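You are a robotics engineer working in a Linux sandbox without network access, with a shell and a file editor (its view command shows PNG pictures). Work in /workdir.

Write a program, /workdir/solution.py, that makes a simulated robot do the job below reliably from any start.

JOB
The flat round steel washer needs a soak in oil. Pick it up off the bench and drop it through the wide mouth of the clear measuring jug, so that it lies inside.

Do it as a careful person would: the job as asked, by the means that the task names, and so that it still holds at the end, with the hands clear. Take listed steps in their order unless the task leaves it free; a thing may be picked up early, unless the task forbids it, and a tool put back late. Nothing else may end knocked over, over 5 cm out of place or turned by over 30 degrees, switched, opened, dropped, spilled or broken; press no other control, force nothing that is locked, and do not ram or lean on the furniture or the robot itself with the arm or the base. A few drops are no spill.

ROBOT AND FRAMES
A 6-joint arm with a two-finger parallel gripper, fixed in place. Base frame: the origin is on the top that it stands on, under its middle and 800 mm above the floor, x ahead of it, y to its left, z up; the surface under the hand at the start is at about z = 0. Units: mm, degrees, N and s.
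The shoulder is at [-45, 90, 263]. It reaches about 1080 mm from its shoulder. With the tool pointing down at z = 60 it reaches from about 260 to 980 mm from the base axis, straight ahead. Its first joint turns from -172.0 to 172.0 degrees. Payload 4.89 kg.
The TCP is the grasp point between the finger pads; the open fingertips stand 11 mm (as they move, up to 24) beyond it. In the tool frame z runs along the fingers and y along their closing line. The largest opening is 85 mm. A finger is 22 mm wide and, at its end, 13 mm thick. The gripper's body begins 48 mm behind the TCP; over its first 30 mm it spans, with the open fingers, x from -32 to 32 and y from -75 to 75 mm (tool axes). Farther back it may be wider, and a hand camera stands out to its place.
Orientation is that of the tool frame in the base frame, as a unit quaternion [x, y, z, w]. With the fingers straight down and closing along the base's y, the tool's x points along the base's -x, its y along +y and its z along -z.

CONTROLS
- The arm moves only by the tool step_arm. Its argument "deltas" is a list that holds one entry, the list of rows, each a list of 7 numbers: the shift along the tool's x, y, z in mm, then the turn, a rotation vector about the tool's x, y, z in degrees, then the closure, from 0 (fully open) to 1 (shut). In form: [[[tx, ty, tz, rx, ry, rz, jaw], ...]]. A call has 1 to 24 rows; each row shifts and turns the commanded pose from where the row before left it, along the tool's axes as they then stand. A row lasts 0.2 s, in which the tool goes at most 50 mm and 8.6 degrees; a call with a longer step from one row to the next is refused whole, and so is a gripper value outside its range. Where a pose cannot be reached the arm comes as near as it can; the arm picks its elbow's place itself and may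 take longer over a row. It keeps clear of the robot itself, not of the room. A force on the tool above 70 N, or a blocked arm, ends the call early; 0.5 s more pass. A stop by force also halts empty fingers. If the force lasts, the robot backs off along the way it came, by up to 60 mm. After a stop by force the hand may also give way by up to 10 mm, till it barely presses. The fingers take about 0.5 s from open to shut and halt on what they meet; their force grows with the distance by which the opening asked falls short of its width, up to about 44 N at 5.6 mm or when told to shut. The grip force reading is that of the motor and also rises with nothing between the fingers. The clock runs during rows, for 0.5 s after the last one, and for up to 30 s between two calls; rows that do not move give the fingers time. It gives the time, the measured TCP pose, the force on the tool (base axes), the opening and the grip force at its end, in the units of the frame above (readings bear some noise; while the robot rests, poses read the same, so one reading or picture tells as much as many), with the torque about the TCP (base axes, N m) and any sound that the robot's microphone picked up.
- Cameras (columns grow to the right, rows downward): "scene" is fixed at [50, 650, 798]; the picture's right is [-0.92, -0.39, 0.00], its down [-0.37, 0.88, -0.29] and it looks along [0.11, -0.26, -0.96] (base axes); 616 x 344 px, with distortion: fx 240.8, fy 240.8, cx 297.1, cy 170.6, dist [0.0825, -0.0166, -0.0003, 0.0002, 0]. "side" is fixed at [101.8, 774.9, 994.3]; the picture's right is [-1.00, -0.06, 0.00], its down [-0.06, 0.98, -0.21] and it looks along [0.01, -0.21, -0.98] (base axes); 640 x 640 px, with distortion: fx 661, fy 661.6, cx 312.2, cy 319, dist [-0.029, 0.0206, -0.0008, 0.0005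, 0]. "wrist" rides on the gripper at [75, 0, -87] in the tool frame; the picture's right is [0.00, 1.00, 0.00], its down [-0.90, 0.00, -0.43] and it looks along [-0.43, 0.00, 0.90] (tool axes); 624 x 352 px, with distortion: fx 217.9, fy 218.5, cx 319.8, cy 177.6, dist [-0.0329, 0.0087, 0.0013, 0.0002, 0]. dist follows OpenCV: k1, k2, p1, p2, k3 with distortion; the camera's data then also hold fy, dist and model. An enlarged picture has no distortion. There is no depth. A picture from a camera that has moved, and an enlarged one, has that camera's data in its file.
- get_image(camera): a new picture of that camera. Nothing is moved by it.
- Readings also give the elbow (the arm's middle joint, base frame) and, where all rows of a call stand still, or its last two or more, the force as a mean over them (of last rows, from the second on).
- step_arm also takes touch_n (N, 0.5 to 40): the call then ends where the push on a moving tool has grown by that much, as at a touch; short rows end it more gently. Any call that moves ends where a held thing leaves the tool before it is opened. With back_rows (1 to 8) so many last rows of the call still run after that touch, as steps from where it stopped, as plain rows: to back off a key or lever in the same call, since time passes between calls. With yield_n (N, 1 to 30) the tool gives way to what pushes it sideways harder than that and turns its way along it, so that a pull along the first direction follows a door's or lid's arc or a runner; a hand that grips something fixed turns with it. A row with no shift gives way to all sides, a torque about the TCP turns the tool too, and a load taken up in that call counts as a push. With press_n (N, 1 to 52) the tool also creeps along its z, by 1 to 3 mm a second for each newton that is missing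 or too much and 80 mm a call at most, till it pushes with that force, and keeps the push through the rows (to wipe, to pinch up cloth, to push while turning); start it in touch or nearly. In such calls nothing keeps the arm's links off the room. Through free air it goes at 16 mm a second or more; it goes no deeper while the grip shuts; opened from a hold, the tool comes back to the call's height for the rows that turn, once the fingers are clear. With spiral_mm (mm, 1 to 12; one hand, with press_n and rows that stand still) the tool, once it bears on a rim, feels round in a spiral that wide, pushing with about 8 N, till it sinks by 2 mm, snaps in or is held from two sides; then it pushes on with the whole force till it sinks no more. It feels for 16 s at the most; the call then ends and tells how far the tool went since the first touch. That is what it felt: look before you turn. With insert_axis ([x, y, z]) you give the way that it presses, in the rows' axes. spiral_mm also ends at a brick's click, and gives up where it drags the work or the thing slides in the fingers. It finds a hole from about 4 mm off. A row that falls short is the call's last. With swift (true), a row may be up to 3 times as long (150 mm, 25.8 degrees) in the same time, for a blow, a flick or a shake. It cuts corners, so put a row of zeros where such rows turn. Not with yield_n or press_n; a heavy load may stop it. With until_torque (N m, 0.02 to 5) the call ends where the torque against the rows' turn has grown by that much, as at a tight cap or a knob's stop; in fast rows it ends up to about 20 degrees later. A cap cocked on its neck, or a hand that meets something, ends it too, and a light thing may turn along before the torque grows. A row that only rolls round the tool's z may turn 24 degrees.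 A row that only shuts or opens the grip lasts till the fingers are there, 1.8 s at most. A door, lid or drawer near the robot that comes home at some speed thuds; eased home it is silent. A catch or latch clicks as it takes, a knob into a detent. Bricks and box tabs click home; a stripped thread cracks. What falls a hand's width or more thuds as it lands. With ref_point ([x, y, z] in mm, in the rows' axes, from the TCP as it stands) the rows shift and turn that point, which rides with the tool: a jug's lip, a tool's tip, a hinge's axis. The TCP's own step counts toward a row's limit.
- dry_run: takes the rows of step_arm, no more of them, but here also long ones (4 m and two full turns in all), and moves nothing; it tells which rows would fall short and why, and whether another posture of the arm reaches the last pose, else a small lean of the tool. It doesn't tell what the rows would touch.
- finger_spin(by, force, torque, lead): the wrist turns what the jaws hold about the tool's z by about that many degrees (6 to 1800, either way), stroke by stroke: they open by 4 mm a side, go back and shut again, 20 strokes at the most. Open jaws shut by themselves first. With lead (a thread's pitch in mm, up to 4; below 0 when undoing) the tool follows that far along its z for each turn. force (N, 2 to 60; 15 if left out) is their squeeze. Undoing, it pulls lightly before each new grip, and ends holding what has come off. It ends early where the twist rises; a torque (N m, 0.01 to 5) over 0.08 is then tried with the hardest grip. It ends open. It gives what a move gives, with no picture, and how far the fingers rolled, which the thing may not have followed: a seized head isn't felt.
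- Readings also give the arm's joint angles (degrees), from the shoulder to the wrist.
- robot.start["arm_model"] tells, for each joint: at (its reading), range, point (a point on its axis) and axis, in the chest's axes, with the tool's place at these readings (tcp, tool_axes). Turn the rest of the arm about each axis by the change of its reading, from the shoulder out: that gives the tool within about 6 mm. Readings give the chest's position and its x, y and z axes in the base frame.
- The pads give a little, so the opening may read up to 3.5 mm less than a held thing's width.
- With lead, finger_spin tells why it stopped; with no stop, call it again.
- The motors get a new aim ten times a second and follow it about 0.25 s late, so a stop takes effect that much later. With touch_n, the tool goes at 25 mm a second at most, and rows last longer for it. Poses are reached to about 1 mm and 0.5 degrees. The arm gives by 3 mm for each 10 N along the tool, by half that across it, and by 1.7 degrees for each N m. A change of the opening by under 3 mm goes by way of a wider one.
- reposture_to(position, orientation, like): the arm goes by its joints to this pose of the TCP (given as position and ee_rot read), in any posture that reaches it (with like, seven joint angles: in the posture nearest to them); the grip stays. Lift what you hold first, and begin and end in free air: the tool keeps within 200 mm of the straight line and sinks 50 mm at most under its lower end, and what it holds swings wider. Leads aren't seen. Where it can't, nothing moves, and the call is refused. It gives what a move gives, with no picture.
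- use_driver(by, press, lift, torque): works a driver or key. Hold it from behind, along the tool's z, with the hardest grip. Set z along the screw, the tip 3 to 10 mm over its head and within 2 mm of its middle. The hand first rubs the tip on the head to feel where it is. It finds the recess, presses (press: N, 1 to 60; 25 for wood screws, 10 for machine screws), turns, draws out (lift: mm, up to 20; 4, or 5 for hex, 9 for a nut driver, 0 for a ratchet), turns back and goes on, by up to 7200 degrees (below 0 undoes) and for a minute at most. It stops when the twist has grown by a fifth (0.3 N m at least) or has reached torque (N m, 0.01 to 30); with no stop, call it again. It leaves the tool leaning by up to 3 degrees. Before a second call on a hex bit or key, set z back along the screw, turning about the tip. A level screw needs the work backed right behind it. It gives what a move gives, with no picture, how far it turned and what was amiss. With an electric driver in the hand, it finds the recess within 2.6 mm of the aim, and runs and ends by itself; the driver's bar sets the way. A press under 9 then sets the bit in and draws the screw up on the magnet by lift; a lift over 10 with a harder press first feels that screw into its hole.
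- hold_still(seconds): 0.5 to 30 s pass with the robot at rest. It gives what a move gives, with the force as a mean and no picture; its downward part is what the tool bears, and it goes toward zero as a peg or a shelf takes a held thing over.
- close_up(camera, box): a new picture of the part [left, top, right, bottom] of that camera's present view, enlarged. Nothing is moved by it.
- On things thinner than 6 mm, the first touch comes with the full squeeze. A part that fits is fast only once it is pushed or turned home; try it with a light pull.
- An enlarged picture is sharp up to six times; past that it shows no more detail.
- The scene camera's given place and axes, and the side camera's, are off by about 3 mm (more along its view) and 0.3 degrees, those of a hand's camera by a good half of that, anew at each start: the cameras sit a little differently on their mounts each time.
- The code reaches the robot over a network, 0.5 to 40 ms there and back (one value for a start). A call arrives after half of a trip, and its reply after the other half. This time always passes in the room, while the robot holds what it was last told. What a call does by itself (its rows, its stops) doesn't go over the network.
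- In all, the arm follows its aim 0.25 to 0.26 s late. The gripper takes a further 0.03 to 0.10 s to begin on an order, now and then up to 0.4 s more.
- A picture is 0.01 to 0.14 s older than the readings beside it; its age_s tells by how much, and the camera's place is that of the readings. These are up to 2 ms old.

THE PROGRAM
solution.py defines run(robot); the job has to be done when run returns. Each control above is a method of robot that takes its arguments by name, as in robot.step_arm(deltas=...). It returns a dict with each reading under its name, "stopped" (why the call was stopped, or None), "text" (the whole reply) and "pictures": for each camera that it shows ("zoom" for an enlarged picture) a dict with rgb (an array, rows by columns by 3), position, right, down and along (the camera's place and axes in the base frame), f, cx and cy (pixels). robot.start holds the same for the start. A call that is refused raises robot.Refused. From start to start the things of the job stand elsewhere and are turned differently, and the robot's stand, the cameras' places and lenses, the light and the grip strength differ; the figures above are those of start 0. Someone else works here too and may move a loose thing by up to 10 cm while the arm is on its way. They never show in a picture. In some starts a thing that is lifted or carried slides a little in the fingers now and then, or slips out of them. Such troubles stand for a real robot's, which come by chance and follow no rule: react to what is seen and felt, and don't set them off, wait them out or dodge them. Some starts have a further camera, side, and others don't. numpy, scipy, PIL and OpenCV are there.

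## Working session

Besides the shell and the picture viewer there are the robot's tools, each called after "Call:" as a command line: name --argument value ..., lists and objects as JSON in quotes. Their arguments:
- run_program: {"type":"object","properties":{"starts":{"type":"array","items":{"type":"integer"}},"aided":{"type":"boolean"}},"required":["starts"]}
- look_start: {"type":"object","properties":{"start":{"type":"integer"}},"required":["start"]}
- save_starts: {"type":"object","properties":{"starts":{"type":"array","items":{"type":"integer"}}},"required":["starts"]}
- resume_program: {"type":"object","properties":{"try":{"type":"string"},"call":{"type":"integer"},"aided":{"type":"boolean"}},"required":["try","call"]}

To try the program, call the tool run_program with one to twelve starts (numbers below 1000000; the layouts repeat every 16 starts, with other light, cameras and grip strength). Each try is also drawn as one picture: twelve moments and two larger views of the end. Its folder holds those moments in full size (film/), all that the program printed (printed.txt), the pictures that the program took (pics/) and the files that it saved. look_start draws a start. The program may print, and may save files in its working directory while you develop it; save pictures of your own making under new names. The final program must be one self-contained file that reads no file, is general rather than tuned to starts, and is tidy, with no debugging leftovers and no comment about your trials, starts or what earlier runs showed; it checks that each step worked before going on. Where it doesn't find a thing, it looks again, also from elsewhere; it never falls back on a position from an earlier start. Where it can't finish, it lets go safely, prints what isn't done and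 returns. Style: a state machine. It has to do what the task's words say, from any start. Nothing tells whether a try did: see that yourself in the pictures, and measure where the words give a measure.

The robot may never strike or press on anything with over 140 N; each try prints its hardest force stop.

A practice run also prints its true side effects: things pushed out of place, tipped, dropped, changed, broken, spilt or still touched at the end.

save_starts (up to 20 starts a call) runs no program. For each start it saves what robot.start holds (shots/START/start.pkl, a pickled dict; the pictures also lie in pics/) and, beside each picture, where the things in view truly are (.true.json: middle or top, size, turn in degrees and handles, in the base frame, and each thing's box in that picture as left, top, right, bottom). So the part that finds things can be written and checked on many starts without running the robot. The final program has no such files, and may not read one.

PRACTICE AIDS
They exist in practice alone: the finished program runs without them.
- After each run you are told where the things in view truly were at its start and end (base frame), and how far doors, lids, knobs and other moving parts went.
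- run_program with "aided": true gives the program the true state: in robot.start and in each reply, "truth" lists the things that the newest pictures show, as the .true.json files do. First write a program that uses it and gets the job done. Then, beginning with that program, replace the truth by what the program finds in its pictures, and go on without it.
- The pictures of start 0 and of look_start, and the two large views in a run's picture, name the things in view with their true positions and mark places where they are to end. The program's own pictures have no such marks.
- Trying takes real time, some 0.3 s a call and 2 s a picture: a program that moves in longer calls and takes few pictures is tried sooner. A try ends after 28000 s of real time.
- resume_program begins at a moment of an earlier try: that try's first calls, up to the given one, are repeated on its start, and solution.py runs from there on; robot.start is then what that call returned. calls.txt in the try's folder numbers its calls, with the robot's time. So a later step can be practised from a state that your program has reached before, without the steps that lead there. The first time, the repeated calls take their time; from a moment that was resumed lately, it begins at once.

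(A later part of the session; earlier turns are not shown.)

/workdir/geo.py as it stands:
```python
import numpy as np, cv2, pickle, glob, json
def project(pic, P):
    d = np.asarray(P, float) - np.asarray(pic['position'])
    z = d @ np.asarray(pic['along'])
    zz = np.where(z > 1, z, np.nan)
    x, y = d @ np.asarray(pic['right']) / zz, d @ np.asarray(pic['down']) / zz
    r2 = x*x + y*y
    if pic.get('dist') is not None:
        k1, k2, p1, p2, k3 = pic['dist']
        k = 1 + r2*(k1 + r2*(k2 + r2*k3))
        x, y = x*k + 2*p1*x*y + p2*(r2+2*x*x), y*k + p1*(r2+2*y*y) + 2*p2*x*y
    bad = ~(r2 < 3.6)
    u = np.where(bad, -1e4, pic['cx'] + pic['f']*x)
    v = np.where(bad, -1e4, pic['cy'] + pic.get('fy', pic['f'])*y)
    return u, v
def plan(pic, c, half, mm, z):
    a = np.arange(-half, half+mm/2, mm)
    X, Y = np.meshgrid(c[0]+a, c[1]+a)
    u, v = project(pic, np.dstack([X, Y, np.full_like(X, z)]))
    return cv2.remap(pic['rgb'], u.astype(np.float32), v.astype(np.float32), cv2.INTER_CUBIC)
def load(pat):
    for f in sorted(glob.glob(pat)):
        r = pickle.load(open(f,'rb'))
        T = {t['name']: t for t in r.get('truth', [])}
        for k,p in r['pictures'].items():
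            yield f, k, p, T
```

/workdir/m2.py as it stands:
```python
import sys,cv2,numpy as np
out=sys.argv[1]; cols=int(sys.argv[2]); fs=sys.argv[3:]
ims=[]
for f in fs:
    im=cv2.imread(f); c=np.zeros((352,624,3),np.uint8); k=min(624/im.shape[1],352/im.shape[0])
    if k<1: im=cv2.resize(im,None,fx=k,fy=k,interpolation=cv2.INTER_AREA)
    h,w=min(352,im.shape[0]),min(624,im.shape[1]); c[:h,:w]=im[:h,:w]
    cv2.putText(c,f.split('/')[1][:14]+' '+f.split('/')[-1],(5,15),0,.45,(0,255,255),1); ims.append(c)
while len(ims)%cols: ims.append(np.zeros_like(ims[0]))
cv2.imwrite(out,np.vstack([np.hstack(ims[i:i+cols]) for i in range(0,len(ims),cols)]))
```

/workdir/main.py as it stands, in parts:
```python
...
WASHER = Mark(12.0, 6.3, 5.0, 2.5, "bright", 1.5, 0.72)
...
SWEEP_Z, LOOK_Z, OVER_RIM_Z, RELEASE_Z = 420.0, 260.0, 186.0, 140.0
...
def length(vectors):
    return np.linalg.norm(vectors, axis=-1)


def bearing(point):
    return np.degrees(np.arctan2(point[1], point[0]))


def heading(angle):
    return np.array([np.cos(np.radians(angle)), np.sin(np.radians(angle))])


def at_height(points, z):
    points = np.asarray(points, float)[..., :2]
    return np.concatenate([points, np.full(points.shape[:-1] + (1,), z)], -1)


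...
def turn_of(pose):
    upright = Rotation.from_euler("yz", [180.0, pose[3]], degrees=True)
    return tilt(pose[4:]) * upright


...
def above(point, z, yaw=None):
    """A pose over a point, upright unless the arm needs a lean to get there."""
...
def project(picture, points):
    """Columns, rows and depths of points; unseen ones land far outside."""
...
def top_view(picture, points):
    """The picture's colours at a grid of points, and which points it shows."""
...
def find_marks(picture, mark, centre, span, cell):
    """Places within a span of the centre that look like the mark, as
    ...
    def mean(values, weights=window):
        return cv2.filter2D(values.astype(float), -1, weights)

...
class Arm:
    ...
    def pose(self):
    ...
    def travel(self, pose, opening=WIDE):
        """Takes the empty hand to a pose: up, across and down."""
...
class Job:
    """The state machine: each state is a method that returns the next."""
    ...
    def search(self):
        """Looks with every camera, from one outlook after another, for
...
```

```bash
cd /workdir && grep -n -v '^    ' runs/019_start27/log.txt | tail -22 | cut -c1-200; awk 'NR>=1' runs/019_start27/calls.txt | sed -n '118,270p' | grep -v -E 'close_up|get_image' | cut -c1-160; python3 m2.py v/a.png 3 runs/019_start27/pics/12[1-9]_*.png runs/019_start27/pics/13[0-2]_*.png
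```

```text
44:plan->reach t104 pose[106.4, 686.1, 260.2, 80.9, 0.2, -0.4] w84.7 f0.2 washer[129.2, 714.5] jug[204.2, 795.8] 
45:   grip [132.7, 718.7, 26.1, 49.8, -10.3, -12.2] end [119.2, 684.5] n 3
47:   stop [131.8, 719.9, 25.2] [0.3, -0.6, 0.2] stopped in row 8: the force  [] 
48:reach->grasp t117 pose[131.8, 719.9, 25.2, 49.8, -10.4, -12.2] w36.2 f0.1 washer[128.7, 715.5] jug[204.2, 795.8] 
49:grasp->pull t121 pose[132.4, 720.0, 25.9, 49.8, -10.2, -12.0] w23.7 f11.1 washer[128.7, 715.5] jug[204.2, 795.8] 
50:pull->view_washer t125 pose[122.4, 689.3, 30.3, 49.8, -10.1, -12.2] w35.7 f0.0 washer[118.7, 684.8] jug[204.2, 795.8] 
55:view_washer->plan t130 pose[117.6, 683.4, 259.4, 80.2, 0.0, 0.3] w85.3 f0.0 washer[117.2, 685.3] jug[204.2, 795.8] 
56:plan->reach t130 pose[117.6, 683.4, 259.4, 80.2, 0.0, 0.3] w85.3 f0.0 washer[117.2, 685.3] jug[204.2, 795.8] 
57:   grip [117.2, 685.3, 24.0, 50.3, -0.0, -0.0] end [117.2, 685.3] n 1
59:   stop [117.4, 686.1, 23.2] [0.3, -1.4, 1.0] stopped in row 9: the force  [] 
60:reach->grasp t143 pose[117.4, 686.1, 23.2, 50.3, -0.3, 0.0] w36.2 f0.0 washer[117.2, 685.8] jug[204.2, 795.8] 
61:grasp->carry t147 pose[117.1, 686.1, 23.9, 50.4, 0.0, 0.0] w23.5 f14.1 washer[117.2, 685.8] jug[204.2, 795.8] 
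62:carry->drop t153 pose[116.0, 683.6, 186.7, 49.9, -0.1, -0.0] w23.2 f13.1 washer[117.2, 685.8] jug[204.2, 795.8] 
63:   stop [131.0, 702.3, 185.9] [0.3, -0.2, 0.0] stopped in row 7: the held t [] thud
64:drop->recover t154 pose[131.0, 702.3, 185.9, 49.9, 0.0, -0.1] w19.3 f0.0 washer[117.2, 685.8] jug[204.2, 795.8] thud
65:recover->view_washer t155 pose[131.0, 702.3, 185.9, 49.9, 0.0, -0.1] w35.8 f0.1 washer[131.0, 702.3] jug[204.2, 795.8] 
72:view_washer->search t171 pose[130.7, 702.8, 260.0, -40.9, -0.3, -0.0] w85.3 f0.2 washerNone jug[204.2, 795.8] 
165:   stop [96.2, 436.8, 419.4] [0.4, -0.6, -0.4] None ['out of reach, approached as far as the arm can'] 
178:   stop [96.0, 436.9, 419.3] [-0.1, -0.2, 0.1] None ['out of reach, approached as far as the arm can'] 
191:   stop [96.0, 436.9, 419.3] [0.7, -0.1, 0.6] None ['out of reach, approached as far as the arm can'] 
204:search->finish t232 pose[96.0, 436.9, 419.3, 75.9, 3.5, -10.3] w85.3 f0.0 washerNone jug[204.2, 795.8] 
205:finish->None t237 pose[95.9, 436.6, 419.7, 75.9, -0.3, -0.1] w85.3 f0.2 washerNone jug[204.2, 795.8] 
130 185.6 s step_arm
143 192.0 s step_arm
156 197.9 s step_arm
169 204.5 s step_arm
182 209.9 s step_arm
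192 216.2 s step_arm
193 216.9 s step_arm
206 222.0 s step_arm
219 226.4 s step_arm
232 231.7 s step_arm
245 237.2 s step_arm
```

View /workdir/v/a.png

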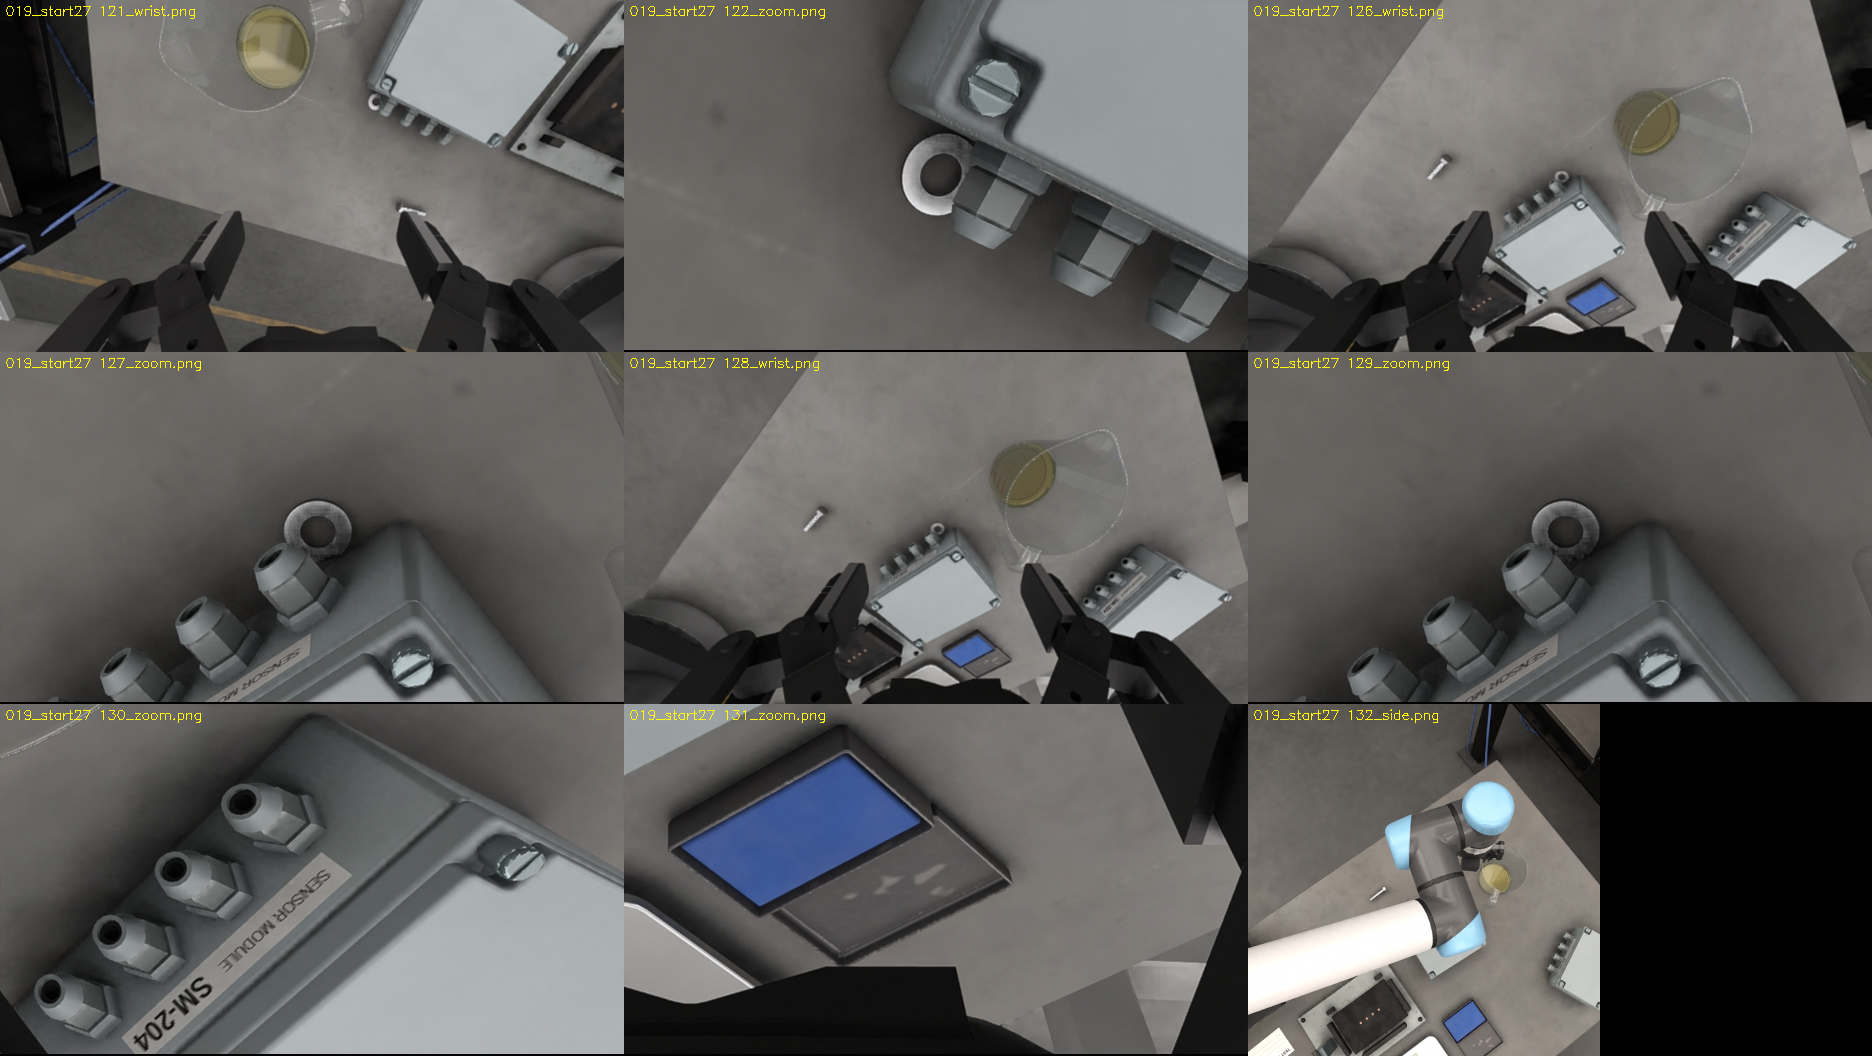

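```bash
cd /workdir && python3 -c "
import pickle
s=pickle.load(open('shots/0/start.pkl','rb'))
m=s['arm_model']
print(type(m))
import json
print(str(m)[:1500])
"; ls shots; for s in shots/*; do ls $s/pics | grep -c side.png; done | tr '\n' ' '; grep -n 'search' runs/019_start27/log.txt | head -3; sed -n 60,72p runs/019_start27/log.txt | grep '^    '; ls; cat det.py | head -50
```

```text
<class 'dict'>
{'at': [49.36, 12.09, 0.0, 82.71, 94.75, 90.05, 49.43], 'range': [[-170.0, 170.0], [-95.0, 112.0], [0.0, 0.0], [2.0, 164.0], [-66.0, 273.0], [-170.0, 170.0], [-175.0, 175.0]], 'point': [[60.0, 0.0, 0.0], [-44.7, 89.9, 0.0], [-44.7, 89.9, 0.0], [112.6, 72.1, 415.6], [367.0, 368.5, 382.9], [270.7, 451.2, 382.9], [335.8, 527.0, 282.8]], 'axis': [[0.0, 0.0, 1.0], [-0.7588, 0.6513, 0.0], [0.0, 0.0, 0.0], [-0.7588, 0.6513, 0.0], [0.7588, -0.6513, 0.0], [-0.6513, -0.7588, 0.0007], [0.0002, -0.0011, -1.0]], 'slides': [False, False, False, False, False, False, False], 'tcp': [335.8, 526.8, 140.8], 'tool_axes': [[-1.0, 0.0013, -0.0002], [0.0013, 1.0, -0.0011], [0.0002, -0.0011, -1.0]]}
0
1
10
11
12
13
14
15
2
3
4
5
6
7
8
9
1 1 1 1 1 1 1 1 1 1 1 1 1 1 1 1 5:search->view_jug t0 pose[266.7, 466.5, 368.2, 0.0, 0.0, 0.0] w85.3 f0.0 washer[100.9, 521.4] jug[201.9, 800.1] 
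72:view_washer->search t171 pose[130.7, 702.8, 260.0, -40.9, -0.3, -0.0] w85.3 f0.2 washerNone jug[204.2, 795.8] 
204:search->finish t232 pose[96.0, 436.9, 419.3, 75.9, 3.5, -10.3] w85.3 f0.0 washerNone jug[204.2, 795.8] 
    bright 250 [(0.55, [191.0, 634.8])]
    bright 12.0 [(0.54, [190.5, 635.8])]
    bright 250 [(0.5, [191.0, 637.8])]
    bright 12.0 [(0.58, [192.0, 636.8])]
    bright 250 [(0.6, [189.5, 637.8])]
    bright 12.0 []
brief.py
det.py
devlog.py
exp1.py
exp10.py
exp11.py
exp12.py
exp13.py
exp14.py
exp2.py
exp3.py
exp4.py
exp5.py
exp6.py
exp7.py
exp8.py
exp9.py
expbase.py
geo.py
hd.py
m2.py
main.py
main_v1.py
main_v2.py
mont.py
pics
runs
shots
showplan.py
solution.py
start0
t1.py
t2.py
t3.py
t4.py
torture.py
v
import numpy as np, cv2
from geo import project, load
class Plan:
    def __init__(s, pic, centre, half, mm, z):
        a = np.arange(-half, half + mm/2, mm)
        s.origin, s.mm = np.asarray(centre[:2], float) - half, mm
        X, Y = np.meshgrid(centre[0] + a, centre[1] + a)
        u, v = project(pic, np.dstack([X, Y, np.full_like(X, z)]))
        h, w = pic['rgb'].shape[:2]
        s.seen = (u >= 0) & (u <= w-1) & (v >= 0) & (v <= h-1)
        rgb = pic['rgb'].astype(np.float32)
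        px = np.linalg.norm(np.array([*centre[:2], z]) - pic['position']) / pic['f']
        if mm > 1.5*px: rgb = cv2.GaussianBlur(rgb, (0,0), .4*mm/px)
        s.rgb = cv2.remap(rgb, u.astype(np.float32), v.astype(np.float32), cv2.INTER_LINEAR, borderMode=cv2.BORDER_REPLICATE)
    def match(s, img, inner, outer, margin, floor, blur):
        n = int(round((outer+margin)/s.mm))
        r = np.hypot(*np.mgrid[-n:n+1, -n:n+1]) * s.mm
        step = lambda x: .5 + .5*np.tanh(x/blur)
        t = step(outer - r) * (step(r - inner) if inner else 1)
        w = (r <= outer+margin).astype(float); w /= w.sum()
        t = t - (t*w).sum(); t /= np.sqrt((t*t*w).sum())
        f = lambda a, k: cv2.filter2D(a.astype(np.float64), -1, k)
        var = np.maximum(f(img*img, w) - f(img, w)**2, 0)
        sc = f(img, t*w) / np.sqrt(var + floor**2)
        sc[f(s.seen, w) < .9] = 0
        return sc
    def peaks(s, sc, least, apart, n=5):
        sc = sc.copy(); out = []
        while len(out) < n:
            i, j = np.unravel_index(np.argmax(sc), sc.shape)
            if sc[i, j] < least: break
            out.append((sc[i, j], s.origin + s.mm*np.array([j, i])))
            cv2.circle(sc, (int(j), int(i)), int(apart/s.mm), 0, -1)
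        return out
def rings(pic, c, half, mm, z=2.5):
    p = Plan(pic, c, half, mm, z)
    g = np.log(p.rgb.mean(2) + 10)
    px = np.linalg.norm(np.array([*c[:2], z]) - pic['position']) / pic['f']
    return p.peaks(p.match(g, 6.3, 12, 5, .02, max(.6, min(px, 2.5))), .3, 15)
def discs(pic, c, half, mm, z=9):
    p = Plan(pic, c, half, mm, z)
    l = np.log(p.rgb + 10); y = np.minimum(l[..., 0] + .05, l[..., 1]) - l[..., 2]
    y = (l[...,0]+l[...,1])/2 - l[...,2]
    return p.peaks(p.match(y, 0, 47, 16, .03, 3), .3, 60)
def jugaxis(T):
    j = T['measuring jug']; a = np.radians(j['yaw'])
    return np.array(j['centre'][:2]) - 14*np.array([np.cos(a), np.sin(a)])
```

```bash
cd /workdir && cat > exp15.py <<'EOF'

def run(robot):
    job = Job(robot); arm = job.arm
    print('home', job.home)
    def rep(tag):
        a = arm.reading
        print(tag, np.round(arm.pose), [k for k in a if 'reach' in k], a['joint angles'] if 'joint angles' in a else list(a))
    for angle in (30, 60):
        up = above(600 * heading(job.home + angle), SWEEP_Z)
        arm.travel(up); rep('up%d' % angle)
        arm.travel(np.array([*up[:4], *(-20 * heading(up[3]))])); rep('lean')
    arm.travel(above(600 * heading(job.home - 30), SWEEP_Z)); rep('back')
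    print(arm.reading['text'])
    r = robot.dry_run(deltas=[[[0, 50, 0, 0, 0, 0, 0], [0, -100, 0, 0, 0, 0, 0]]]); print(r['text'])
EOF
cat main.py exp15.py > solution.py
```

```text
(no output)
```

Call:
run_program --starts '[27]'

```text
start 27: the program ran to its end; ended at 12 s after 8 calls; force stops 0; side effects: none; picture: runs/020_start27/film.png
truly, at the start (base frame, mm): washer middle [104.0, 520.0, 1.0], turned 120.0 degrees; measuring jug middle [213.0, 784.0, 73.0], turned -57.0 degrees; lid thumb screw middle [315.0, 485.0, 69.0], turned -94.0 degrees; lid thumb screw middle [204.0, 493.0, 69.0], turned -94.0 degrees; module lid middle [265.0, 570.0, 70.0], turned -94.0 degrees; lid thumb screw middle [327.0, 647.0, 69.0], turned -94.0 degrees; lid thumb screw middle [215.0, 655.0, 69.0], turned -94.0 degrees; electronic module middle [253.0, 571.0, 30.0], turned -94.0 degrees; red nest clamp middle [310.0, 121.0, 222.0], turned to 95.0 degrees (shut -2.0, open 95.0); bolt middle [40.0, 490.0, 9.0], turned -90.0 degrees; ink pad middle [510.0, 485.0, 8.0], turned -90.0 degrees
truly, at the end (base frame, mm): washer middle [104.0, 520.0, 1.0], turned 120.0 degrees; measuring jug middle [213.0, 784.0, 73.0], turned -57.0 degrees; lid thumb screw middle [204.0, 493.0, 69.0], turned -94.0 degrees; bolt middle [40.0, 490.0, 9.0], turned -90.0 degrees; module lid middle [265.0, 570.0, 70.0], turned -94.0 degrees; lid thumb screw middle [215.0, 655.0, 69.0], turned -94.0 degrees; lid thumb screw middle [315.0, 485.0, 69.0], turned -94.0 degrees
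truly, parts that move: red nest clamp turns from -2 (shut) to 95 (open) degrees: 95 at the start, 95 to 95 on the way, 95 at the end
home 60.24321597221736
up30 [ -3. 598. 419.  90.   0.   0.] [] [83.1, 13.0, 0.0, 79.3, 92.2, 89.9, -7.3]
lean [ -1. 601. 420.  90.  -0. -20.] [] [81.9, 3.3, 0.0, 97.5, 120.9, 87.3, -7.7]
up60 [-303.  516.  420.  121.   -0.    0.] [] [112.9, 17.0, 0.0, 74.1, 91.0, 90.0, -7.6]
lean [-302.  520.  421.  120.   11.  -17.] [] [111.2, 7.4, 0.0, 92.8, 119.8, 86.5, -8.3]
back [ 46. 453. 420.  81.   5. -11.] [] [69.6, -14.0, 0.0, 108.7, 102.6, 81.3, -11.1]
time_s: 11.9
position: [46.5, 453.0, 420.4]
ee_rot: [-0.648, 0.755, 0.1, 0.024]
contact_force: [0.3, -0.4, -1.0]
moment: [-0.04, 0.02, 0.04]
grip_width: 85.3
grip_force: 0.1
joint angles: [69.6, -14.0, 0.0, 108.7, 102.6, 81.3, -11.1]
elbow: [16.3, -94.2, 676.8]
joints allow a turn about the tool's z of: [180.0, -160.0]
chest position: [0.2, -0.1, 263.1]
chest axes: [[1.0, 0.0, 0.0], [0.0, 1.0, 0.0], [0.0, 0.0, 1.0]]
every row is in reach
```

```bash
cd /workdir && cat > exp15.py <<'EOF'

def run(robot):
    job = Job(robot); arm = job.arm
    def dry(tag, pose):
        here = arm.pose; back = turn_of(here).inv()
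        row = [*back.apply(pose[:3] - here[:3]), *(back * turn_of(pose)).as_rotvec(degrees=True), 0]
        print(tag, robot.dry_run(deltas=[[[float(x) for x in row]]])['text'].replace('\n', ' | '))
    for z in (30, 186, 260, 420):
        for r in (450, 400, 350, 300):
            dry(f'z{z} r{r}', above(r * heading(job.home), z))
    for r in (550, 500, 450):
        up = above(r * heading(job.home), 420)
        dry(f'lean r{r}', np.array([*up[:4], *(-20 * heading(up[3]))]))
EOF
cat main.py exp15.py > solution.py
```

```text
(no output)
```

Call:
run_program --starts '[27]'

```text
start 27: the program ran to its end; ended at 0 s after 19 calls; force stops 0; side effects: none; picture: runs/021_start27/film.png
truly, at the start (base frame, mm): washer middle [104.0, 520.0, 1.0], turned 120.0 degrees; measuring jug middle [213.0, 784.0, 73.0], turned -57.0 degrees; lid thumb screw middle [315.0, 485.0, 69.0], turned -94.0 degrees; lid thumb screw middle [204.0, 493.0, 69.0], turned -94.0 degrees; module lid middle [265.0, 570.0, 70.0], turned -94.0 degrees; lid thumb screw middle [327.0, 647.0, 69.0], turned -94.0 degrees; lid thumb screw middle [215.0, 655.0, 69.0], turned -94.0 degrees; electronic module middle [253.0, 571.0, 30.0], turned -94.0 degrees; red nest clamp middle [310.0, 121.0, 222.0], turned to 95.0 degrees (shut -2.0, open 95.0); bolt middle [40.0, 490.0, 9.0], turned -90.0 degrees; ink pad middle [510.0, 485.0, 8.0], turned -90.0 degrees
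truly, at the end (base frame, mm): washer middle [104.0, 520.0, 1.0], turned 120.0 degrees; measuring jug middle [213.0, 784.0, 73.0], turned -57.0 degrees; lid thumb screw middle [315.0, 485.0, 69.0], turned -94.0 degrees; lid thumb screw middle [204.0, 493.0, 69.0], turned -94.0 degrees; module lid middle [265.0, 570.0, 70.0], turned -94.0 degrees; lid thumb screw middle [327.0, 647.0, 69.0], turned -94.0 degrees; lid thumb screw middle [215.0, 655.0, 69.0], turned -94.0 degrees; electronic module middle [253.0, 571.0, 30.0], turned -94.0 degrees; red nest clamp middle [310.0, 121.0, 222.0], turned to 95.0 degrees (shut -2.0, open 95.0); bolt middle [40.0, 490.0, 9.0], turned -90.0 degrees; ink pad middle [510.0, 485.0, 8.0], turned -90.0 degrees
truly, parts that move: red nest clamp turns from -2 (shut) to 95 (open) degrees: 95 at the start, 95 to 95 on the way, 95 at the end
z30 r450 every row is in reach
z30 r400 every row is in reach
z30 r350 every row is in reach
z30 r300 would fall short: row 1 (row 1: the arm would meet the robot's body; short by 31.0 mm and 4.0 degrees; no clear posture reaches the last pose from here; it does with the tool turned by [-14.0, -4.0, 0.0] degrees about the base axes)
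z186 r450 every row is in reach
z186 r400 every row is in reach
z186 r350 every row is in reach
z186 r300 would fall short: row 1 (row 1: the arm would meet the robot's body; short by 87.0 mm and 18.0 degrees; no clear posture reaches the last pose from here; it does with the tool turned by [-14.0, -4.0, 0.0] degrees about the base axes)
z260 r450 every row is in reach
z260 r400 every row is in reach
z260 r350 would fall short: row 1 (row 1: the arm would meet the robot's body; short by 47.0 mm and 14.0 degrees; no clear posture reaches the last pose from here; it does with the tool turned by [-14.0, -4.0, 0.0] degrees about the base axes)
z260 r300 would fall short: row 1 (row 1: the arm would meet the robot's body; short by 108.0 mm and 26.0 degrees; no clear posture reaches the last pose from here; it does with the tool turned by [7.0, 13.0, 0.0] degrees about the base axes)
z420 r450 every row is in reach
z420 r400 would fall short: row 1 (row 1: the arm would meet the robot's body; short by 22.0 mm and 8.0 degrees; no clear posture reaches the last pose from here; it does with the tool turned by [-14.0, -4.0, 0.0] degrees about the base axes)
z420 r350 would fall short: row 1 (row 1: the arm would meet the robot's body; short by 72.0 mm and 22.0 degrees; no clear posture reaches the last pose from here; it does with the tool turned by [-29.0, -8.0, 0.0] degrees about the base axes)
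z420 r300 would fall short: row 1 (row 1: the arm would meet the robot's body; short by 120.0 mm and 31.0 degrees; no clear posture reaches the last pose from here; it does with the tool turned by [14.0, 4.0, 0.0] degrees about the base axes)
lean r550 every row is in reach
lean r500 every row is in reach
lean r450 would fall short: row 1 (row 1: the arm would meet the robot's body; short by 28.0 mm and 17.0 degrees; no clear posture reaches the last pose from here; it does with the tool turned by [-13.0, 7.0, 0.0] degrees about the base axes)
```

```bash
cd /workdir
python3 - <<'EOF'
import json,glob,numpy as np,pickle
for i in range(16):
    T={}
    for f in glob.glob(f'shots/{i}/pics/*.true.json'):
        d=json.load(open(f))
        d=d if isinstance(d,list) else d.get('things',d)
        for t in d: T.setdefault(t['name'],t)
    s=pickle.load(open(f'shots/{i}/start.pkl','rb'))
    b=lambda p:(round(float(np.hypot(p[0],p[1]))),round(float(np.degrees(np.arctan2(p[1],p[0])))))
    print(i,'home',b(s['position']),round(s['position'][2]),'washer',b(T['washer']['centre']),'jug',b(T['measuring jug']['centre']), list(s['pictures']))
EOF
```

```text
0 home (625, 57) 404 washer (626, 90) jug (847, 75) ['scene', 'wrist', 'side']
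1 home (635, 64) 366 washer (744, 92) jug (794, 81) ['scene', 'wrist', 'side']
2 home (565, 42) 446 washer (532, 50) jug (766, 24) ['scene', 'wrist', 'side']
3 home (541, 29) 450 washer (453, 83) jug (799, 71) ['scene', 'wrist', 'side']
4 home (462, 49) 382 washer (605, 54) jug (872, 35) ['scene', 'wrist', 'side']
5 home (478, 26) 447 washer (641, 55) jug (919, 36) ['scene', 'wrist', 'side']
6 home (521, 119) 440 washer (851, 88) jug (876, 70) ['scene', 'wrist', 'side']
7 home (454, 75) 366 washer (719, 91) jug (800, 78) ['scene', 'wrist', 'side']
8 home (560, 79) 458 washer (874, 80) jug (743, 72) ['scene', 'wrist', 'side']
9 home (538, 69) 396 washer (668, 83) jug (720, 68) ['scene', 'wrist', 'side']
10 home (432, 75) 446 washer (431, 90) jug (925, 81) ['scene', 'wrist', 'side']
11 home (485, 113) 378 washer (530, 79) jug (812, 75) ['scene', 'wrist', 'side']
12 home (433, 18) 401 washer (392, 54) jug (774, 28) ['scene', 'wrist', 'side']
13 home (635, 73) 379 washer (733, 80) jug (898, 79) ['scene', 'wrist', 'side']
14 home (598, 91) 411 washer (536, 88) jug (908, 80) ['scene', 'wrist', 'side']
15 home (627, 45) 409 washer (648, 51) jug (892, 25) ['scene', 'wrist', 'side']
```

```bash
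cd /workdir && cat > exp16.py <<'EOF'

def run(robot):
    import pickle
    job = Job(robot); arm = job.arm
    T = {t['name']: t for t in robot.start['truth']}
    lim = []
    for b in (15, 45, 75, 105):
        row = []
        for z in (30, 186, 260, 420):
            here = arm.pose; back = turn_of(here).inv()
            p0 = np.array([*(520 * heading(b)), z, b, 0, 0]); p1 = np.array([*(250 * heading(b)), z, b, 0, 0])
            rows = [[*back.apply(p0[:3] - here[:3]), *(back * turn_of(p0)).as_rotvec(degrees=True), 0]]
            rows += [[*turn_of(p0).inv().apply((p1 - p0)[:3] / 18), 0, 0, 0, 0]] * 18
            t = robot.dry_run(deltas=[[[float(x) for x in r] for r in rows]])['text']
            import re
            m = re.search(r'rows? (\d+)', t)
            row.append(520 - 15 * (int(m.group(1)) - 2) if m else 250)
        lim.append((b, row))
    print(lim)
    job.search()
    out = []
    w = np.array(T['washer']['centre'][:2])
    rng = np.random.default_rng(int(abs(w[0])))
    for c in (w, job.jug, (w + job.jug) / 2 + [150, -80]):
        arm.travel(above(c, LOOK_Z, bearing(c) + rng.choice([0, 120, -120])))
        picture = job.picture(); rows, columns = picture['rgb'].shape[:2]; mark = WASHER
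        for s, place in find_marks(picture, mark, c, 300, mark.grain)[:6]:
            u, v, depth = project(picture, at_height(place, mark.z))
            size = (mark.radius + 3 * mark.margin) * picture["f"] / depth
            half = min(max(size / rows, 1 / 10), 1 / 2) * np.array([columns, rows])
            middle = np.clip([u, v], half, [columns, rows] - half)
            box = [int(edge) for edge in (*(middle - half), *(middle + half))]
            zoom = robot.close_up(camera='wrist', box=box)["pictures"]["zoom"]
            out.append((dict(zoom), place, s, bool(length(place - w) < 8)))
    pickle.dump(out, open('zooms.pkl', 'wb'))
EOF
cat main.py exp16.py > solution.py
```

```text
(no output)
```

Call:
run_program --starts '[0,2,3,6,9,12,15]' --aided true

```text
start 0: the program ran to its end; ended at 11 s after 39 calls; force stops 0; side effects: none; picture: runs/022_start0/film.png
truly, at the start (base frame, mm): washer middle [-4.0, 626.0, 1.0], turned 160.0 degrees; measuring jug middle [220.0, 818.0, 73.0], turned 12.0 degrees; lid thumb screw middle [315.0, 485.0, 69.0], turned -94.0 degrees; module lid middle [265.0, 570.0, 70.0], turned -94.0 degrees; lid thumb screw middle [327.0, 647.0, 69.0], turned -94.0 degrees; lid thumb screw middle [204.0, 493.0, 69.0], turned -94.0 degrees; lid thumb screw middle [215.0, 655.0, 69.0], turned -94.0 degrees; electronic module middle [253.0, 571.0, 30.0], turned -94.0 degrees; ink pad middle [510.0, 485.0, 8.0], turned -90.0 degrees; lid thumb screw middle [532.0, 748.0, 69.0], turned -66.0 degrees; red nest clamp middle [310.0, 121.0, 222.0], turned to 95.0 degrees (shut -2.0, open 95.0)
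truly, at the end (base frame, mm): washer middle [-4.0, 626.0, 1.0], turned 160.0 degrees; measuring jug middle [220.0, 818.0, 73.0], turned 12.0 degrees; lid thumb screw middle [215.0, 655.0, 69.0], turned -94.0 degrees; lid thumb screw middle [327.0, 647.0, 69.0], turned -94.0 degrees; module lid middle [265.0, 570.0, 70.0], turned -94.0 degrees; lid thumb screw middle [204.0, 493.0, 69.0], turned -94.0 degrees; lid thumb screw middle [315.0, 485.0, 69.0], turned -94.0 degrees; electronic module middle [253.0, 571.0, 30.0], turned -94.0 degrees; bolt middle [75.0, 550.0, 9.0], turned -90.0 degrees; lid thumb screw middle [532.0, 748.0, 69.0], turned -66.0 degrees; lid thumb screw middle [466.0, 896.0, 69.0], turned -66.0 degrees; ink pad middle [510.0, 485.0, 8.0], turned -90.0 degrees; module lid middle [550.0, 845.0, 70.0], turned -66.0 degrees; electronic module middle [539.0, 840.0, 30.0], turned -66.0 degrees; left bench drawer middle [70.0, 550.0, -125.0], slid to 0.0 (shut 0.0, open 360.0)
truly, parts that move: red nest clamp turns from -2 (shut) to 95 (open) degrees: 95 at the start, 95 to 95 on the way, 95 at the end; left bench drawer slides from 0 (shut) to 360 (open) mm: 0 at the start, 0 to 0 on the way, 0 at the end
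[(15, [355, 265, 250, 250]), (45, [340, 250, 250, 250]), (75, [310, 340, 370, 415]), (105, [280, 250, 250, 250])]

start 2: the program ran to its end; ended at 12 s after 29 calls; force stops 0; side effects: none; picture: runs/022_start2/film.png
truly, at the start (base frame, mm): washer middle [345.0, 405.0, 1.0], turned 115.0 degrees; measuring jug middle [700.0, 312.0, 73.0], turned 80.0 degrees; lid thumb screw middle [544.0, 240.0, 69.0], turned -139.0 degrees; lid thumb screw middle [422.0, 134.0, 69.0], turned -139.0 degrees
truly, at the end (base frame, mm): washer middle [345.0, 405.0, 1.0], turned 115.0 degrees; measuring jug middle [700.0, 312.0, 73.0], turned 80.0 degrees; lid thumb screw middle [618.0, 156.0, 69.0], turned -139.0 degrees; lid thumb screw middle [544.0, 240.0, 69.0], turned -139.0 degrees; module lid middle [520.0, 145.0, 70.0], turned -139.0 degrees; lid thumb screw middle [892.0, 234.0, 69.0], turned -111.0 degrees; lid thumb screw middle [834.0, 82.0, 69.0], turned -111.0 degrees; electronic module middle [512.0, 154.0, 30.0], turned -139.0 degrees; module lid middle [916.0, 138.0, 70.0], turned -111.0 degrees; lid thumb screw middle [495.0, 50.0, 69.0], turned -139.0 degrees; lid thumb screw middle [422.0, 134.0, 69.0], turned -139.0 degrees; electronic module middle [904.0, 142.0, 30.0], turned -111.0 degrees; lid thumb screw middle [939.0, 42.0, 69.0], turned -111.0 degrees; ink pad middle [633.0, -88.0, 8.0], turned -135.0 degrees
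truly, parts that move: left bench drawer slides from 0 (shut) to 360 (open) mm: 0 at the start, 0 to 0 on the way, 0 at the end
[(15, [355, 265, 250, 250]), (45, [340, 250, 250, 250]), (75, [310, 340, 385, 415]), (105, [280, 250, 250, 250])]

start 3: the program ran to its end; ended at 26 s after 39 calls; force stops 0; side effects: none; picture: runs/022_start3/film.png
truly, at the start (base frame, mm): washer middle [56.0, 450.0, 1.0], turned 45.0 degrees; measuring jug middle [265.0, 754.0, 73.0], turned 171.0 degrees; red nest clamp middle [310.0, 71.0, 222.0], turned to 95.0 degrees (shut -2.0, open 95.0); bench scale tare button middle [472.0, 188.0, 19.0], slid to -0.0 (shut 0.0, open 2.0); lid thumb screw middle [315.0, 435.0, 69.0], turned -94.0 degrees; bench scale middle [560.0, 250.0, 9.0], turned -90.0 degrees
truly, at the end (base frame, mm): washer middle [56.0, 450.0, 1.0], turned 45.0 degrees; measuring jug middle [265.0, 754.0, 73.0], turned 171.0 degrees; lid thumb screw middle [327.0, 597.0, 69.0], turned -94.0 degrees; module lid middle [265.0, 520.0, 70.0], turned -94.0 degrees; lid thumb screw middle [315.0, 435.0, 69.0], turned -94.0 degrees; lid thumb screw middle [215.0, 605.0, 69.0], turned -94.0 degrees; lid thumb screw middle [204.0, 443.0, 69.0], turned -94.0 degrees; electronic module middle [253.0, 521.0, 30.0], turned -94.0 degrees; ink pad middle [510.0, 435.0, 8.0], turned -90.0 degrees; lid thumb screw middle [532.0, 698.0, 69.0], turned -66.0 degrees; contact pins middle [310.0, 230.0, 16.0], slid to -0.0 (shut 0.0, open 2.0); lid thumb screw middle [466.0, 846.0, 69.0], turned -66.0 degrees; module lid middle [550.0, 795.0, 70.0], turned -66.0 degrees; bolt middle [8.0, 500.0, 9.0], turned -90.0 degrees; electronic module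 middle [539.0, 790.0, 30.0], turned -66.0 degrees; lid thumb screw middle [634.0, 744.0, 69.0], turned -66.0 degrees
truly, parts that move: red nest clamp turns from -2 (shut) to 95 (open) degrees: 95 at the start, 95 to 95 on the way, 95 at the end; bench scale tare button slides from 0 (shut) to 2 (open) mm: -0 at the start, -0 to -0 on the way, -0 at the end; left bench drawer slides from 0 (shut) to 360 (open) mm: 0 at the start, 0 to 0 on the way, 0 at the end; contact pins slides from 0 (shut) to 2 (open) mm: -0 at the start, -0 to -0 on the way, -0 at the end
[(15, [355, 265, 250, 250]), (45, [340, 250, 250, 250]), (75, [310, 340, 370, 415]), (105, [280, 250, 250, 250])]

start 6: the program ran to its end; ended at 14 s after 31 calls; force stops 0; side effects: none; picture: runs/022_start6/film.png
truly, at the start (base frame, mm): washer middle [30.0, 850.0, 1.0], turned 91.0 degrees; measuring jug middle [305.0, 821.0, 73.0], turned 107.0 degrees
truly, at the end (base frame, mm): washer middle [30.0, 850.0, 1.0], turned 91.0 degrees; measuring jug middle [305.0, 821.0, 73.0], turned 107.0 degrees; lid thumb screw middle [327.0, 647.0, 69.0], turned -94.0 degrees; lid thumb screw middle [215.0, 655.0, 69.0], turned -94.0 degrees; module lid middle [265.0, 570.0, 70.0], turned -94.0 degrees; lid thumb screw middle [466.0, 896.0, 69.0], turned -66.0 degrees; lid thumb screw middle [532.0, 748.0, 69.0], turned -66.0 degrees; electronic module middle [253.0, 571.0, 30.0], turned -94.0 degrees; module lid middle [550.0, 845.0, 70.0], turned -66.0 degrees; lid thumb screw middle [315.0, 485.0, 69.0], turned -94.0 degrees; electronic module middle [539.0, 840.0, 30.0], turned -66.0 degrees; lid thumb screw middle [204.0, 493.0, 69.0], turned -94.0 degrees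; lid thumb screw middle [568.0, 942.0, 69.0], turned -66.0 degrees; lid thumb screw middle [634.0, 794.0, 69.0], turned -66.0 degrees; bolt middle [40.0, 604.0, 9.0], turned -90.0 degrees; ink pad middle [510.0, 485.0, 8.0], turned -90.0 degrees
[(15, [535, 535, 535, 535]), (45, [340, 250, 250, 250]), (75, [310, 340, 370, 415]), (105, [280, 250, 250, 250])]

start 9: the program ran to its end; ended at 13 s after 35 calls; force stops 0; side effects: none; picture: runs/022_start9/film.png
truly, at the start (base frame, mm): washer middle [81.0, 663.0, 1.0], turned -71.0 degrees; measuring jug middle [265.0, 669.0, 73.0], turned 178.0 degrees; lid thumb screw middle [215.0, 555.0, 69.0], turned -94.0 degrees; module lid middle [265.0, 470.0, 70.0], turned -94.0 degrees; lid thumb screw middle [204.0, 393.0, 69.0], turned -94.0 degrees; lid thumb screw middle [327.0, 547.0, 69.0], turned -94.0 degrees; lid thumb screw middle [315.0, 385.0, 69.0], turned -94.0 degrees; electronic module middle [253.0, 471.0, 30.0], turned -94.0 degrees
truly, at the end (base frame, mm): washer middle [81.0, 663.0, 1.0], turned -71.0 degrees; measuring jug middle [265.0, 669.0, 73.0], turned 178.0 degrees; lid thumb screw middle [327.0, 547.0, 69.0], turned -94.0 degrees; lid thumb screw middle [215.0, 555.0, 69.0], turned -94.0 degrees; module lid middle [265.0, 470.0, 70.0], turned -94.0 degrees; lid thumb screw middle [315.0, 385.0, 69.0], turned -94.0 degrees; lid thumb screw middle [532.0, 648.0, 69.0], turned -66.0 degrees; electronic module middle [253.0, 471.0, 30.0], turned -94.0 degrees; lid thumb screw middle [204.0, 393.0, 69.0], turned -94.0 degrees; lid thumb screw middle [466.0, 796.0, 69.0], turned -66.0 degrees; module lid middle [550.0, 745.0, 70.0], turned -66.0 degrees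; electronic module middle [539.0, 740.0, 30.0], turned -66.0 degrees; ink pad middle [510.0, 385.0, 8.0], turned -90.0 degrees; lid thumb screw middle [634.0, 694.0, 69.0], turned -66.0 degrees; lid thumb screw middle [568.0, 842.0, 69.0], turned -66.0 degrees
truly, parts that move: left bench drawer slides from 0 (shut) to 360 (open) mm: 0 at the start, 0 to 0 on the way, 0 at the end
[(15, [355, 265, 250, 250]), (45, [340, 250, 250, 250]), (75, [310, 340, 370, 415]), (105, [280, 250, 250, 250])]

start 12: the program ran to its end; ended at 16 s after 33 calls; force stops 0; side effects: none; picture: runs/022_start12/film.png
truly, at the start (base frame, mm): washer middle [230.0, 317.0, 1.0], turned -64.0 degrees; measuring jug middle [682.0, 366.0, 73.0], turned -140.0 degrees; lid thumb screw middle [457.0, 169.0, 69.0], turned -139.0 degrees; lid thumb screw middle [531.0, 85.0, 69.0], turned -139.0 degrees; module lid middle [555.0, 180.0, 70.0], turned -139.0 degrees; red nest clamp middle [269.0, -169.0, 222.0], turned to 95.0 degrees (shut -2.0, open 95.0); lid thumb screw middle [579.0, 276.0, 69.0], turned -139.0 degrees; electronic module middle [547.0, 189.0, 30.0], turned -139.0 degrees; lid thumb screw middle [653.0, 191.0, 69.0], turned -139.0 degrees
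truly, at the end (base frame, mm): washer middle [230.0, 317.0, 1.0], turned -64.0 degrees; measuring jug middle [682.0, 366.0, 73.0], turned -140.0 degrees; lid thumb screw middle [579.0, 276.0, 69.0], turned -139.0 degrees; lid thumb screw middle [653.0, 191.0, 69.0], turned -139.0 degrees; module lid middle [555.0, 180.0, 70.0], turned -139.0 degrees; lid thumb screw middle [457.0, 169.0, 69.0], turned -139.0 degrees; electronic module middle [547.0, 189.0, 30.0], turned -139.0 degrees; lid thumb screw middle [531.0, 85.0, 69.0], turned -139.0 degrees; lid thumb screw middle [870.0, 118.0, 69.0], turned -111.0 degrees; lid thumb screw middle [928.0, 269.0, 69.0], turned -111.0 degrees; module lid middle [951.0, 173.0, 70.0], turned -111.0 degrees; ink pad middle [668.0, -53.0, 8.0], turned -135.0 degrees; bolt middle [320.0, 387.0, 9.0], turned -135.0 degrees; electronic module middle [940.0, 178.0, 30.0], turned -111.0 degrees; left bench drawer middle [403.0, 304.0, -125.0], slid to 0.0 (shut 0.0, open 360.0); lid thumb screw middle [974.0, 78.0, 69.0], turned -111.0 degrees
truly, parts that move: red nest clamp turns from -2 (shut) to 95 (open) degrees: 95 at the start, 95 to 95 on the way, 95 at the end; left bench drawer slides from 0 (shut) to 360 (open) mm: 0 at the start, 0 to 0 on the way, 0 at the end
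[(15, [355, 265, 250, 250]), (45, [340, 250, 250, 250]), (75, [310, 340, 370, 415]), (105, [535, 535, 535, 535])]

start 15: the program ran to its end; ended at 14 s after 32 calls; force stops 0; side effects: none; picture: runs/022_start15/film.png
truly, at the start (base frame, mm): washer middle [409.0, 503.0, 1.0], turned -33.0 degrees; measuring jug middle [809.0, 376.0, 73.0], turned -167.0 degrees; lid thumb screw middle [544.0, 240.0, 69.0], turned -139.0 degrees; bolt middle [435.0, 378.0, 9.0], turned -135.0 degrees
truly, at the end (base frame, mm): washer middle [409.0, 503.0, 1.0], turned -33.0 degrees; measuring jug middle [809.0, 376.0, 73.0], turned -167.0 degrees; lid thumb screw middle [892.0, 234.0, 69.0], turned -111.0 degrees; lid thumb screw middle [544.0, 240.0, 69.0], turned -139.0 degrees; lid thumb screw middle [618.0, 156.0, 69.0], turned -139.0 degrees; module lid middle [916.0, 138.0, 70.0], turned -111.0 degrees; lid thumb screw middle [834.0, 82.0, 69.0], turned -111.0 degrees; electronic module middle [904.0, 142.0, 30.0], turned -111.0 degrees; module lid middle [520.0, 145.0, 70.0], turned -139.0 degrees; electronic module middle [512.0, 154.0, 30.0], turned -139.0 degrees; bolt middle [435.0, 378.0, 9.0], turned -135.0 degrees
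[(15, [355, 265, 250, 250]), (45, [340, 250, 250, 250]), (75, [310, 340, 385, 415]), (105, [280, 250, 250, 250])]
```

```bash
cd /workdir && cat geo.py | head -30; cat > t5.py <<'EOF'
import pickle,glob,numpy as np,cv2,sys
from scipy import ndimage
import main as M
from geo import load
def sectors(picture, centre, span=12, cell=.5, N=12, keep=7, floor=.02):
    mark=M.WASHER; extent=mark.radius+mark.margin
    steps=np.arange(-span-extent, span+extent+cell/2, cell)
    places=np.dstack(np.meshgrid(centre[0]+steps, centre[1]+steps))
    view,seen=M.top_view(picture,M.at_height(places,mark.z))
    shade=np.log(view.mean(2)+10)
    n=int(extent/cell); yy,xx=np.mgrid[-n:n+1,-n:n+1]; r=cell*np.hypot(yy,xx); a=np.arctan2(yy,xx)
    f=lambda v,k: cv2.filter2D(v.astype(float),-1,k)
    out=[]
    for k in range(N):
        m=(r<=extent)&(np.cos(a-2*np.pi*k/N)>np.cos(np.pi/N*1.5))&(r>2)
        w=m/np.maximum(r,2); w/=w.sum()
        t=(1+np.tanh((mark.radius-r)/cell))*(1+np.tanh((r-mark.hole)/cell)); t-=(t*w).sum(); t/=np.sqrt((t*t*w).sum())
        out.append(f(shade,t*w)/np.sqrt(np.maximum(f(shade*shade,w)-f(shade,w)**2,0)+floor**2))
    s=np.sort(out,axis=0)[::-1][:keep].mean(0)
    s[M.length(places-centre)>span]=0
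    i=np.unravel_index(s.argmax(),s.shape); return s[i],places[i]
if __name__=='__main__':
    data=[]
    for f in sorted(glob.glob('runs/022_*/zooms.pkl')):
        data+=[(f[5:16],)+d for d in pickle.load(open(f,'rb'))]
    for f in sorted(glob.glob('runs/019_start27/pics/*_zoom.png')):
        if int(f.split('/')[-1][:3])<117: continue
        p=load(f); c=np.array(p['position']); h,w=p['rgb'].shape[:2]
        d=np.array(p['along'])+(w/2-p['cx'])/p['f']*np.array(p['right'])+(h/2-p['cy'])/p['f']*np.array(p['down'])
        pl=(c+d*(2.5-c[2])/d[2])[:2]
        data.append((f[-12:-9]+' z%d'%c[2],p,pl,0,M.length(pl-[192,636])<20))
    res=[]
    for name,z,pl,s0,true in data:
        h=M.find_marks(z,M.WASHER,pl,12,.5); s,p=sectors(z,pl)
        res.append((true,round(s,2),round(h[0][0],2) if h else 0,name,p.round(1),z))
    for t in (True,False):
        print(t,sum(r[0]==t for r in res))
        for r in sorted([r for r in res if r[0]==t],key=lambda r:r[1]*(1 if t else -1))[:22]: print('  ',*r[1:5])
EOF
python3 t5.py
```

```text
import numpy as np, cv2, pickle, glob, json
def project(pic, P):
    d = np.asarray(P, float) - np.asarray(pic['position'])
    z = d @ np.asarray(pic['along'])
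    zz = np.where(z > 1, z, np.nan)
    x, y = d @ np.asarray(pic['right']) / zz, d @ np.asarray(pic['down']) / zz
    r2 = x*x + y*y
    if pic.get('dist') is not None:
        k1, k2, p1, p2, k3 = pic['dist']
        k = 1 + r2*(k1 + r2*(k2 + r2*k3))
        x, y = x*k + 2*p1*x*y + p2*(r2+2*x*x), y*k + p1*(r2+2*y*y) + 2*p2*x*y
    bad = ~(r2 < 3.6)
    u = np.where(bad, -1e4, pic['cx'] + pic['f']*x)
    v = np.where(bad, -1e4, pic['cy'] + pic.get('fy', pic['f'])*y)
    return u, v
def plan(pic, c, half, mm, z):
    a = np.arange(-half, half+mm/2, mm)
    X, Y = np.meshgrid(c[0]+a, c[1]+a)
    u, v = project(pic, np.dstack([X, Y, np.full_like(X, z)]))
    return cv2.remap(pic['rgb'], u.astype(np.float32), v.astype(np.float32), cv2.INTER_CUBIC)
def load(pat):
    for f in sorted(glob.glob(pat)):
        r = pickle.load(open(f,'rb'))
        T = {t['name']: t for t in r.get('truth', [])}
        for k,p in r['pictures'].items():
            yield f, k, p, TTraceback (most recent call last):
  File "/workdir/t5.py", line 28, in <module>
    p=load(f); c=np.array(p['position']); h,w=p['rgb'].shape[:2]
                          ~^^^^^^^^^^^^
TypeError: 'generator' object is not subscriptable
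```

```bash
cd /workdir && cat runs/019_start27/pics/122_zoom.json; echo; sed -i 's/from geo import load/import json\ndef load(f):\n    p=json.load(open(f[:-3]+"json")); p["rgb"]=cv2.imread(f)[...,::-1]; return p/' t5.py && python3 t5.py
```

```text
{"position": [200.6, 728.3, 346.8], "right": [0.3367, -0.9416, -0.0042], "down": [-0.8476, -0.3051, 0.4342], "along": [-0.4101, -0.1427, -0.9009], "f": 1062.3, "cx": 40.5, "cy": 547.6, "age_s": 0.05}
True 33
   0.71 0.54 245 z492 [190.4 635.4]
   0.71 0.55 258 z492 [189.9 635.4]
   0.72 0.54 233 z492 [189.9 635.4]
   0.74 0.54 218 z492 [190.2 635.1]
   0.78 0 127 z346 [190.3 638.3]
   0.78 0 129 z346 [189.8 637.9]
   0.8 0.63 168 z505 [190.7 635.1]
   0.81 0.76 022_start0/ [-4.000e-01  6.278e+02]
   0.82 0.63 181 z477 [190.7 634.8]
   0.85 0.81 022_start0/ [3.000e-01 6.262e+02]
   0.85 0.77 022_start6/ [ 28.3 852.3]
   0.86 0.54 119 z346 [190.2 635.9]
   0.88 0.82 022_start3/ [ 56.2 448.1]
   0.88 0.59 122 z346 [191.9 637.1]
   0.88 0.62 150 z798 [201.6 640.8]
   0.88 0.61 163 z798 [201.6 640.8]
   0.88 0.62 176 z798 [201.6 640.8]
   0.88 0.63 189 z798 [201.6 640.8]
   0.88 0.63 202 z798 [201.6 640.8]
   0.89 0.62 212 z798 [201.6 640.8]
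   0.89 0.63 226 z798 [201.6 640.8]
   0.89 0.63 239 z798 [201.6 640.8]
False 106
   0.72 0.53 022_start9/ [563.1 409.6]
   0.72 0.54 131 z346 [560.4 509.6]
   0.72 0.53 144 z506 [560.2 507.2]
   0.72 0.53 155 z476 [558.8 506.9]
   0.72 0.45 191 z798 [221.7 390.8]
   0.7 0.52 204 z798 [571.  511.9]
   0.67 0.52 182 z477 [343.5 812.6]
   0.65 0.5 169 z505 [337.1 798.9]
   0.65 0.51 231 z492 [309.1 861.2]
   0.65 0.51 244 z492 [309.5 861. ]
   0.65 0.5 257 z492 [309.5 861.4]
   0.64 0 022_start15 [757.9 373.2]
   0.64 0.46 022_start9/ [121.1 655.7]
   0.63 0.46 130 z346 [537.5 874. ]
   0.62 0 022_start0/ [366.6 810.3]
   0.62 0.49 183 z477 [527.2 892.8]
   0.61 0.46 134 z1016 [ 15.9 766.1]
   0.61 0 142 z506 [244.2 820.5]
   0.6 0.46 170 z505 [525.3 888.6]
   0.59 0.47 219 z492 [520.4 905. ]
   0.58 0 022_start0/ [ 88.5 564. ]
   0.58 0 220 z492 [-176.3 1035. ]
```

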